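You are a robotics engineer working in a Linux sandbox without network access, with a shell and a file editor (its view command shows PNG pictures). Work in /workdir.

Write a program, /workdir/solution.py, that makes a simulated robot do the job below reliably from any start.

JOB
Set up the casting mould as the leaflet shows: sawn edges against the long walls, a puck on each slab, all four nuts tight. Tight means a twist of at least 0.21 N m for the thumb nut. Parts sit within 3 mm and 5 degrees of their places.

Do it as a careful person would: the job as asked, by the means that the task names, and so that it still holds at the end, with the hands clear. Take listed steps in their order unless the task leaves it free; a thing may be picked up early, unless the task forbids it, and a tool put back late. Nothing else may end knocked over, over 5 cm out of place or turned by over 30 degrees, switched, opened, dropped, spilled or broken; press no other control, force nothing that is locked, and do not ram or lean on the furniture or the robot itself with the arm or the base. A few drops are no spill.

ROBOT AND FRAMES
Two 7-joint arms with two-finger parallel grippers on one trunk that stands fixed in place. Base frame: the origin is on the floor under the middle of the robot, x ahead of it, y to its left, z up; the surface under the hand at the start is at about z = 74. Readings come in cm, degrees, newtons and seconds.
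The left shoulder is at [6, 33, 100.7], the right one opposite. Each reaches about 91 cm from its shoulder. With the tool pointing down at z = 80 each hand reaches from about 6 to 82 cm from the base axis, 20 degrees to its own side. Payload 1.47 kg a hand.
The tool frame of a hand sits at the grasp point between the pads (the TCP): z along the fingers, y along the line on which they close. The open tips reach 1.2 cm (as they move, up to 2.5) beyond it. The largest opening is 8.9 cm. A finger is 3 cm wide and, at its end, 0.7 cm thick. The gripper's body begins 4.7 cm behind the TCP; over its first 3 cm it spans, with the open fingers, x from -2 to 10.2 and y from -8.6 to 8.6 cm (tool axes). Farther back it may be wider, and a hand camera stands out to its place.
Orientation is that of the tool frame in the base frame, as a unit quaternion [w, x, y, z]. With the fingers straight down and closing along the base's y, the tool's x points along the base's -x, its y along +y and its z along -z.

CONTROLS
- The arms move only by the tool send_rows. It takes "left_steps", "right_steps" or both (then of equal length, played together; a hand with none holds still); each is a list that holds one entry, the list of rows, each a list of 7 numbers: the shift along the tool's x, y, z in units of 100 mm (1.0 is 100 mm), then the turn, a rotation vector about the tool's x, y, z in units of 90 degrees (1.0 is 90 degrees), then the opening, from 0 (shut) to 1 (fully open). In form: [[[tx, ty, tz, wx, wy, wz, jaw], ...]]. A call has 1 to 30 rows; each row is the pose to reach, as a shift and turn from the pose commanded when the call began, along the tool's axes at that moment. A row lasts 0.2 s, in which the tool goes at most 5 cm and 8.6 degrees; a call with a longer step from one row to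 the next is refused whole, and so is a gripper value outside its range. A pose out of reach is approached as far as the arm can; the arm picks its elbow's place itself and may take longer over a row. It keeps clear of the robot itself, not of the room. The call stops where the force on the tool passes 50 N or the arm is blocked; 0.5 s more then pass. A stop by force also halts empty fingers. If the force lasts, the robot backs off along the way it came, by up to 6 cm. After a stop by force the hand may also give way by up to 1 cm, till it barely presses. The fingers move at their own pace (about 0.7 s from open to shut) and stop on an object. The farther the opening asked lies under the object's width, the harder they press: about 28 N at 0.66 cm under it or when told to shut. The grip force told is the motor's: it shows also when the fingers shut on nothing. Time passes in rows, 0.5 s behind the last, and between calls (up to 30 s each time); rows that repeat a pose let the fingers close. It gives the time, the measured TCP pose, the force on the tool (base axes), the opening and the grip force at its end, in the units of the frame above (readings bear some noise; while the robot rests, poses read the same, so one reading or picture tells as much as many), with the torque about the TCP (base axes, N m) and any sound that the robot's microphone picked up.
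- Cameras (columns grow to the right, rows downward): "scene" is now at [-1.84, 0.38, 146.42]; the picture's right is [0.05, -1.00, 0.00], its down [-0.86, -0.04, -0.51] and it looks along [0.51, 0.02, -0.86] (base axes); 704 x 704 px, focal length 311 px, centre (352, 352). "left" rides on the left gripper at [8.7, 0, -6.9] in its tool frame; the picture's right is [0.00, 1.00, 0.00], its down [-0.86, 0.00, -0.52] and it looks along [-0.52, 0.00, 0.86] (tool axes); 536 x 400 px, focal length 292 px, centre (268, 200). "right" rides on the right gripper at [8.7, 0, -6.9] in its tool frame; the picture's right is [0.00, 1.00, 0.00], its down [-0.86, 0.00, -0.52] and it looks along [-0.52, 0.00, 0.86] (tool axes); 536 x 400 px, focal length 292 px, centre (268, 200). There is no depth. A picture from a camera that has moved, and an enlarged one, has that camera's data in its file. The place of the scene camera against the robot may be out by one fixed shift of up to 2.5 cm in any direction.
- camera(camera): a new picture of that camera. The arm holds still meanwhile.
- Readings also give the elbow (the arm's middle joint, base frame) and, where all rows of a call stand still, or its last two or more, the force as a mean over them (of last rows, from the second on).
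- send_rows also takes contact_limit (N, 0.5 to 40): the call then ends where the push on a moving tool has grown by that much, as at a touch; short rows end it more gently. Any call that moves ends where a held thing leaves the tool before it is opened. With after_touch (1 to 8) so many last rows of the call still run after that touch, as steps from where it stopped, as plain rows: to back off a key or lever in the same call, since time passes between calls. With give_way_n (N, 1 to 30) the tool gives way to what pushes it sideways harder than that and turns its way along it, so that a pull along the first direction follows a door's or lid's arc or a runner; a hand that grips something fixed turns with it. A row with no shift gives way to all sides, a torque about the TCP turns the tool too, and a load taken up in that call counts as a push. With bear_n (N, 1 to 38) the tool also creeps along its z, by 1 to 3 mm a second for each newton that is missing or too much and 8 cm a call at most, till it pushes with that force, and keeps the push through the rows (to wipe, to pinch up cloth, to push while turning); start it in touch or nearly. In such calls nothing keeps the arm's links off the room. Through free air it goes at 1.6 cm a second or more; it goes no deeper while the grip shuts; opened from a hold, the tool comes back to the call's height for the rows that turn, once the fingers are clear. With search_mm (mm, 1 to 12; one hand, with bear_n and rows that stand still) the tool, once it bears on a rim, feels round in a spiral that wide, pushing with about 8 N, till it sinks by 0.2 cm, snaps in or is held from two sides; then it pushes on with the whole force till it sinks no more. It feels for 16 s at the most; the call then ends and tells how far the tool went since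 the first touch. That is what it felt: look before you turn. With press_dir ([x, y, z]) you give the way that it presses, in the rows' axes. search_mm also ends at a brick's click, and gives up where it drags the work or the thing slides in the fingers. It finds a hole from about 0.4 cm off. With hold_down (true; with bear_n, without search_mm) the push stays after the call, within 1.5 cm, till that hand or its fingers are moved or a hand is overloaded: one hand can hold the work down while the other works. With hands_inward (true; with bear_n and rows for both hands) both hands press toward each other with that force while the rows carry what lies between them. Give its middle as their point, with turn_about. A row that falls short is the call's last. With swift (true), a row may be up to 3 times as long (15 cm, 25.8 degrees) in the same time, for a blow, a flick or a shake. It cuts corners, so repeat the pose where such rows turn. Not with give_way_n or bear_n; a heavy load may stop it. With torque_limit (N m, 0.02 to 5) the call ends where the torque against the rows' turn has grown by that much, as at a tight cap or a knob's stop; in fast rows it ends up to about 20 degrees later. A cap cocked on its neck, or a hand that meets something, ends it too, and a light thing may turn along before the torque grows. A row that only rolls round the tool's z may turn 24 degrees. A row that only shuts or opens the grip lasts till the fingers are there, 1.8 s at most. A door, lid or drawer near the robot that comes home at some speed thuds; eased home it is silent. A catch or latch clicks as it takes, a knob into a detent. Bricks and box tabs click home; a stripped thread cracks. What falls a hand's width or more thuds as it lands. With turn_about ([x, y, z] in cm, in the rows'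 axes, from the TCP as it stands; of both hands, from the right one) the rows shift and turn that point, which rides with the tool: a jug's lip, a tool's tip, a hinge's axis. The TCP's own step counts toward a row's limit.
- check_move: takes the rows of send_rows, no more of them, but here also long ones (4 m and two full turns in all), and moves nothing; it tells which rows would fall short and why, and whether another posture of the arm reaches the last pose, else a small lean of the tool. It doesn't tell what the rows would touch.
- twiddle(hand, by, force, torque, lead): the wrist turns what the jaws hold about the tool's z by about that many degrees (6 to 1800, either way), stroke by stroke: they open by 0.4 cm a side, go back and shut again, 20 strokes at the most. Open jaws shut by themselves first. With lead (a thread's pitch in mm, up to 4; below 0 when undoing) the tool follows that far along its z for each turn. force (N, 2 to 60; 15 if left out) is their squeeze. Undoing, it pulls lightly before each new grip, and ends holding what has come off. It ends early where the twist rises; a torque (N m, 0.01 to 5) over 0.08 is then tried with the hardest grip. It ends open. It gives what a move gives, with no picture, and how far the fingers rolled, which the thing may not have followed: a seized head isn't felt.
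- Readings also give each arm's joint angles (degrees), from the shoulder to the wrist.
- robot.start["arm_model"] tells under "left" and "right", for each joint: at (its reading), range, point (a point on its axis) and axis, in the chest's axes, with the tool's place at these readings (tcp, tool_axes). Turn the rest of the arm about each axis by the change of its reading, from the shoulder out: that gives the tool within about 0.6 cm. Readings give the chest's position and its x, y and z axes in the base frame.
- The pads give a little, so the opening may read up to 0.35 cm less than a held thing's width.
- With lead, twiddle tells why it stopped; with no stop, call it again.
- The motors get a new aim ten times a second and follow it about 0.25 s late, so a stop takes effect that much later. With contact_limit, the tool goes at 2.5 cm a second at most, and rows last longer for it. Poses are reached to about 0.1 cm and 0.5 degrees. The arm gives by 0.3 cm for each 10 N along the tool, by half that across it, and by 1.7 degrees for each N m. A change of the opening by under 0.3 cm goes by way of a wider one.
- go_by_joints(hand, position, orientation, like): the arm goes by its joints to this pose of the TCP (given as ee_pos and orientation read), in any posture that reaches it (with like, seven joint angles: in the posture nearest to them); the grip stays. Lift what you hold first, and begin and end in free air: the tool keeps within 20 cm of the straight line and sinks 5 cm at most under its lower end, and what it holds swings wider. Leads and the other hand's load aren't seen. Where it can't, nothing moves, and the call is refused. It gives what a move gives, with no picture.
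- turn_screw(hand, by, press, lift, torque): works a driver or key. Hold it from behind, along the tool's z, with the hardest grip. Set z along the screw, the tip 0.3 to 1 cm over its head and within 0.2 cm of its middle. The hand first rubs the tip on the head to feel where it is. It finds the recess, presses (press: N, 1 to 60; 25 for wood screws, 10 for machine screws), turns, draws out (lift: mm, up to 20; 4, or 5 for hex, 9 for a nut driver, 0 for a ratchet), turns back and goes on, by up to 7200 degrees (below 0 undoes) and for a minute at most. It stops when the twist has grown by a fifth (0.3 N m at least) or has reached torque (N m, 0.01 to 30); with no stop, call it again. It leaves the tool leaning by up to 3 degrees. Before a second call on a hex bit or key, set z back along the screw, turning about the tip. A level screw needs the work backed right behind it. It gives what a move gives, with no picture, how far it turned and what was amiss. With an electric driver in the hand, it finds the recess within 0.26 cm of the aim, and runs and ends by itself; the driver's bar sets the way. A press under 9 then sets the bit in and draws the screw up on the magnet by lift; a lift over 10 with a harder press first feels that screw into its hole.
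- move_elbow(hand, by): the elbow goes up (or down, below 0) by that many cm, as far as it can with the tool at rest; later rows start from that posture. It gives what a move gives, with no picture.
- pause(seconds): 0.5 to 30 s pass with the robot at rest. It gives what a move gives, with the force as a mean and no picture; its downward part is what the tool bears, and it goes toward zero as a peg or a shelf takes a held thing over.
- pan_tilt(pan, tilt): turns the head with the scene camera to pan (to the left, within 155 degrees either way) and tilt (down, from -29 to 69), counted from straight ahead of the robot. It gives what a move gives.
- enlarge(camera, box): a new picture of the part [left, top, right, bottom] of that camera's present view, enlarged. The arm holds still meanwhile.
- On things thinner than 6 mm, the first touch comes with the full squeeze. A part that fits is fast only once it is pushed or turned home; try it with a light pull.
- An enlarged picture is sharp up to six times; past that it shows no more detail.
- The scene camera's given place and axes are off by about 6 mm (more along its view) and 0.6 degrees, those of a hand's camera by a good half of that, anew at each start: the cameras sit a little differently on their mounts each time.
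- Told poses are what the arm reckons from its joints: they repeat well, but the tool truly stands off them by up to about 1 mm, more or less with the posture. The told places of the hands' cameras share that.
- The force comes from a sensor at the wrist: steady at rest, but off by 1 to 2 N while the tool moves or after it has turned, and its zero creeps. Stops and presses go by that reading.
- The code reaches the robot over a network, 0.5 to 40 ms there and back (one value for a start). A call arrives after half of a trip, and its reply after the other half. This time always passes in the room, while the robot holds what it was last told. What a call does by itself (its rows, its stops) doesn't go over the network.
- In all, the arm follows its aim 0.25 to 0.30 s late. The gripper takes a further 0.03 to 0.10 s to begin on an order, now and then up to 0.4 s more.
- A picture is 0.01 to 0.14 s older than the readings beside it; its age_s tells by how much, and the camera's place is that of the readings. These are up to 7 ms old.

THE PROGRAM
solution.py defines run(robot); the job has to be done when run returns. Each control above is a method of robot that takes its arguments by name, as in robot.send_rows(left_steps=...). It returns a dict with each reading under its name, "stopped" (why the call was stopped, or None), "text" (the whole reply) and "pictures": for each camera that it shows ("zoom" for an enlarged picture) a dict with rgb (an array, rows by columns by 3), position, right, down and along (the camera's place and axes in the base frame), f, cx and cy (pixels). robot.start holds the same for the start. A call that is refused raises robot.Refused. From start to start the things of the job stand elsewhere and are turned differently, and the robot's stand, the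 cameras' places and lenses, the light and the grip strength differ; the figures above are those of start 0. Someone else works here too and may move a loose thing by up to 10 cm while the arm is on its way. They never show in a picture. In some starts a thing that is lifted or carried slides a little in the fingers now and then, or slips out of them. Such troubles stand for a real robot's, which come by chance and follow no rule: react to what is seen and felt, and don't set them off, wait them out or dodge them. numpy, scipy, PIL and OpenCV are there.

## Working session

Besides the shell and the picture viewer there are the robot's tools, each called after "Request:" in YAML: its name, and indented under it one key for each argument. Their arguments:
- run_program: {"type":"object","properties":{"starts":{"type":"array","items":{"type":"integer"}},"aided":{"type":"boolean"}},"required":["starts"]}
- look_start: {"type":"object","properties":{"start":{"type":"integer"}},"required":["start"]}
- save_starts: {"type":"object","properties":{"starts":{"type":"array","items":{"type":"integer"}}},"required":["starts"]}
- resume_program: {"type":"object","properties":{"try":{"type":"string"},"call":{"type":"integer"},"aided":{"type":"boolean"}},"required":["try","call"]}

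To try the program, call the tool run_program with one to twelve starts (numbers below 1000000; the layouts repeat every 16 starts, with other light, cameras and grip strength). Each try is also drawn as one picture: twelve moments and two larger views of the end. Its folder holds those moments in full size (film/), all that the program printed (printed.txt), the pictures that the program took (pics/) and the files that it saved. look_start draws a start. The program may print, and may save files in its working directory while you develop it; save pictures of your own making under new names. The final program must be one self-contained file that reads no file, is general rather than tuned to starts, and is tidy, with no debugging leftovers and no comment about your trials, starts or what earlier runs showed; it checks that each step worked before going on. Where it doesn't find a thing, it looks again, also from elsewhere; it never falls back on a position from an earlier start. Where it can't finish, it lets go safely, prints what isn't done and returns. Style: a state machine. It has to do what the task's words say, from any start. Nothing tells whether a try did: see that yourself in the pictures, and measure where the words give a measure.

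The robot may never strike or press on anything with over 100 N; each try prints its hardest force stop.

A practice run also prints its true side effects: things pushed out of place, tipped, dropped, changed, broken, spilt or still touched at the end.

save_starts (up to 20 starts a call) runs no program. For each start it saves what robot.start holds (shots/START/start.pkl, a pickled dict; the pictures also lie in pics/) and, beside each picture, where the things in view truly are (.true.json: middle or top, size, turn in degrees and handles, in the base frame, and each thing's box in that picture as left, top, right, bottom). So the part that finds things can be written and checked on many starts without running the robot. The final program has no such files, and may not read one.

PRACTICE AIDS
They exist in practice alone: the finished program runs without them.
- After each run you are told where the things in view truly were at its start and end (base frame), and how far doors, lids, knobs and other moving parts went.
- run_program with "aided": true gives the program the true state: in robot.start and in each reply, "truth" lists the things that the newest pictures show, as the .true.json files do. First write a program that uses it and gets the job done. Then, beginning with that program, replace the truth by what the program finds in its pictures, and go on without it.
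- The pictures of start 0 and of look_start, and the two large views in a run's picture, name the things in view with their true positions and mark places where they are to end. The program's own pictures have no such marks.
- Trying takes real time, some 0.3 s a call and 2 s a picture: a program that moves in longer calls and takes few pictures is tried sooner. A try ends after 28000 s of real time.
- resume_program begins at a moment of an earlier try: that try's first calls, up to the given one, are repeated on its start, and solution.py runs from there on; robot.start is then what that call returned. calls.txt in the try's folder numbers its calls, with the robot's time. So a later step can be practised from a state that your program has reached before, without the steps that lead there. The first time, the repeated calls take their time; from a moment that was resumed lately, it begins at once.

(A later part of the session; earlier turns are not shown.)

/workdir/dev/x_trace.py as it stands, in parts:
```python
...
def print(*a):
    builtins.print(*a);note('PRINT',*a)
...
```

Request:
run_program:
  starts: [137]
  aided: true

```text
start 137: the program ran to its end; ended at 2630 s after 1606 calls; force stops 0; side effects: none; picture: runs/030_start137/film.png
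truly, at the start (base frame, cm): long mould wall middle [70.4, 47.0, 76.6], turned -45.0 degrees; long mould wall middle [70.5, 31.8, 77.1], turned 180.0 degrees; short mould wall middle [78.5, -38.8, 77.1], turned -90.0 degrees; short mould wall middle [70.0, -51.1, 75.7], turned -62.0 degrees; short mould wall middle [58.6, -47.0, 77.0], turned -167.0 degrees; red live-edge slab middle [58.4, -21.5, 76.3], turned 90.0 degrees; hold-down puck middle [53.0, 1.9, 75.2], turned -85.0 degrees; yellow live-edge slab middle [63.1, -35.0, 76.3], turned 0.0 degrees; hold-down puck middle [52.8, -6.2, 75.4], turned 101.0 degrees; yellow live-edge slab middle [78.0, -24.2, 76.3], turned 0.0 degrees; hold-down puck middle [54.8, -12.2, 76.2], turned -37.0 degrees; red live-edge slab middle [78.0, -31.7, 76.3], turned 0.0 degrees; hold-down puck middle [52.8, -18.7, 75.3], turned 98.0 degrees; clamp bar middle [76.0, 25.5, 77.0], turned -90.0 degrees; clamp bar middle [76.0, 19.5, 77.0], turned -90.0 degrees; thumb nut middle [51.9, 28.4, 75.3], turned 153.0 degrees
truly, at the end (base frame, cm): long mould wall middle [68.2, -3.6, 78.8], turned -91.0 degrees; long mould wall middle [83.2, -3.9, 78.8], turned 89.0 degrees; short mould wall middle [75.5, -16.3, 78.8], turned -91.0 degrees; short mould wall middle [75.7, -3.8, 78.8], turned -91.0 degrees; short mould wall middle [76.0, 8.7, 78.8], turned -91.0 degrees; red live-edge slab middle [79.6, -10.1, 78.0], turned 89.0 degrees; yellow live-edge slab middle [71.5, -9.9, 78.0], turned -91.0 degrees; yellow live-edge slab middle [79.8, 2.3, 78.0], turned 89.0 degrees; hold-down puck middle [80.0, 2.4, 79.7], turned 82.0 degrees; red live-edge slab middle [71.8, 2.7, 78.0], turned -91.0 degrees; hold-down puck middle [79.7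, -10.0, 79.7], turned -81.0 degrees; clamp bar middle [75.8, 2.5, 81.1], turned -91.0 degrees; clamp bar middle [75.6, -10.0, 81.1], turned -91.0 degrees; thumb nut middle [68.2, -9.8, 82.8], turned -26.0 degrees; thumb nut middle [68.5, 2.7, 82.8], turned 160.0 degrees; thumb nut middle [83.3, 2.3, 82.8], turned -5.0 degrees
The mould is set up and all four nuts are tight.
```

```bash
cd /workdir && cp bak/solution_029.py solution.py; md5sum solution.py; python3 dev/cinchall '030*' | cut -c1-170; grep -n "STATE tighten" runs/030*/trace.txt | cut -c1-80; grep "torque_limit" runs/030*/trace.txt | grep stopped | head -5 | sed -E 's/ z \[[^]]*\]//; s/ +/ /g' | cut -c1-330
```

```text
16945a82c895d7314330837c7b99f1e6  solution.py
== 030_start137
 #558 -2 -4 -2 -2 -6 1 -2 -2 -2 2 3 0 2 4 6 9 6 5 8 12 10 12 9 14 23 24 27 31 30 33 31 | 26
 #598 -1 2 1 2* 1 2 2* 2* 5 5* 5 3* 4* 5* 1* 9* 2 4 11 11 11 11 17 19 15 20 20 21 24 26 27 | 26
 #638 0 4 7 3 8 6 4 3 6 5 5* 6* 10 10* 8* 11* 12* 15 17* 19* 15* 22 17* 21* 27 21 30 32 28 33 34 | 29
 #678 -3 0 -4 -2 -3 0 1 6 -2 0 -2 3* 2* 7* 6* 12 13 9 13 13 15 14 17 25 24 22 29 26 23 33 33 | 22
 #718 2 5 3 2 4 2 5 3 1 7 9 8 9* 11 11 11* 13* 14 16* 19* 22 20* 22 24 25 27 27 34 34 34 34 | 25
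 #757 1 -1 -6 2 3 3 0 3 6 5 4 10 6* 7* 8* 13* 9 13* 14* 14* 18* 19* 14* 28 26 27 29* 29 35 33* | 25
 #797 5 5 6 8 9 9 5 1 7 10 10 10 11 10 11 13 11 15 12* 14 15 19* 20 18 19 21 23 30 32 31 28 | 27
 #837 -1 2 2 3 3 2 1 6 5 5 5* 8* 6* 8* 10 10* 12 14 17 15 17 18 20 20 24 23 25 22 31 29 31 | 25
 #875 2 2 3 1 2 7 6 3 10 7 12 13 15 12 17 17 17 18 18 22 23 23 25 29 27 31 33 37 37 | 28
 #915 3 6 5 7 7 11 7 11 7* 11 7* 12 10 12* 15 13 19 20* 18* 18* 18* 24 25 21 21 24 29 26 33 26 33* | 25
 #955 4 2 4 2 6 6 1 9 6 8 2 7 9 14 11 9 14 20 15* 21* 19* 19* 23* 23* 27* 27* 25* 29* 28* 29* 29* | 34
 #995 -1 5 5 4 4 2 4 4 3 8 10 6 10 13 6 14 14 12 14 15 18 22 23 24 21 23 31 30 33 35 39 | 34
 #1033 0 2 6 -3 2 5 4 -1 5 5 7 7 5 12 10 7 9 17 16 18 18 21 27 26 25 30 28 36 34 | 33
 #1073 -1 1 1 4 -1 4 -1 4 5 6 9* 5 13 10* 9* 12* 13* 15* 17* 13* 17* 17* 24* 23* 24* 24* 29* 27* 28* 27* 31* | 30
 #1106 3 13 14 19 17 21 26 29 47 38 26 29 32* 38* 32* 21* 6* 18* 1* 6* 19* 43* 64* 42* | 12
 #1126 -4 22 11 16 -2 6 9 37* 43* 51* 46* | 2
 #1320 -5 -1 -1 19 16 19 24 31 23 20 30 22 55* | 0
 #1449 -1 6 8 17* 19 22 20 33 18 38 38 18 54 | 0
 #1577 -3 13 11* 11* 8* 10 4* 6 16* 15 16 26* 19* 24* 31* 28* 46* | -1
788:#515 949s STATE tighten far left thumb nut wall 1651 cpu 60
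1463:#1149 1771s STATE tighten far right thumb nut wall 4054 cpu 69
1674:#1343 2107s STATE tighten near left thumb nut wall 4707 cpu 73
1833:#1483 2386s STATE tighten near right thumb nut wall 5252 cpu 78
#510 941s > l 10r {'torque_limit': 0.17} p [82.53 4.05 85.52] f [-1. 0. -0.4] t [-0.05 -0.37 0.22] gap 3.15 27.8 q [ 14 58 8 64 39 21 -61] stopped in row 10 (left hand): the torque grew by the amount asked; the commanded pose is now the measured one
#523 965s > l 12r {'torque_limit': 0.17} p [82.7 4.36 85.47] f [-1. -0.3 0. ] t [-0.04 -0.31 0.24] gap 3.05 9.1 q [-12 80 65 52 -38 38 -40] stopped in row 12 (left hand): the torque grew by the amount asked; the commanded pose is now the measured one
#563 1017s > l 12r {'torque_limit': 0.17} p [82.73 4.26 85.47] f [-1.9 0.4 -0.8] t [ 0.03 -0.32 0.26] gap 3.05 10.7 q [-10 77 58 52 -28 36 -44] stopped in row 12 (left hand): the torque grew by the amount asked; the commanded pose is now the measured one
#603 1068s > l 12r {'torque_limit': 0.17} p [82.67 4.25 85.27] f [-2.4 -0.5 -1.1] t [ 0.02 -0.33 0.23] gap 3.05 9.4 q [-10 76 57 53 -28 36 -44] stopped in row 12 (left hand): the torque grew by the amount asked; the commanded pose is now the measured one
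#643 1119s > l 12r {'torque_limit': 0.17} p [82.66 4.2 85.26] f [-2.1 0.5 -0.9] t [ 0.01 -0.34 0.26] gap 3.05 9.4 q [-10 77 57 53 -28 35 -44] stopped in row 12 (left hand): the torque grew by the amount asked; the commanded pose is now the measured one
```

```bash
cd /workdir && cmp solution.py runs/029_start155/solution.py && echo identical; python3 -c "import solution; print(callable(solution.run))"; grep -c "open(\|pickle\|truth\|imwrite" solution.py
```

```text
identical
True
0
```

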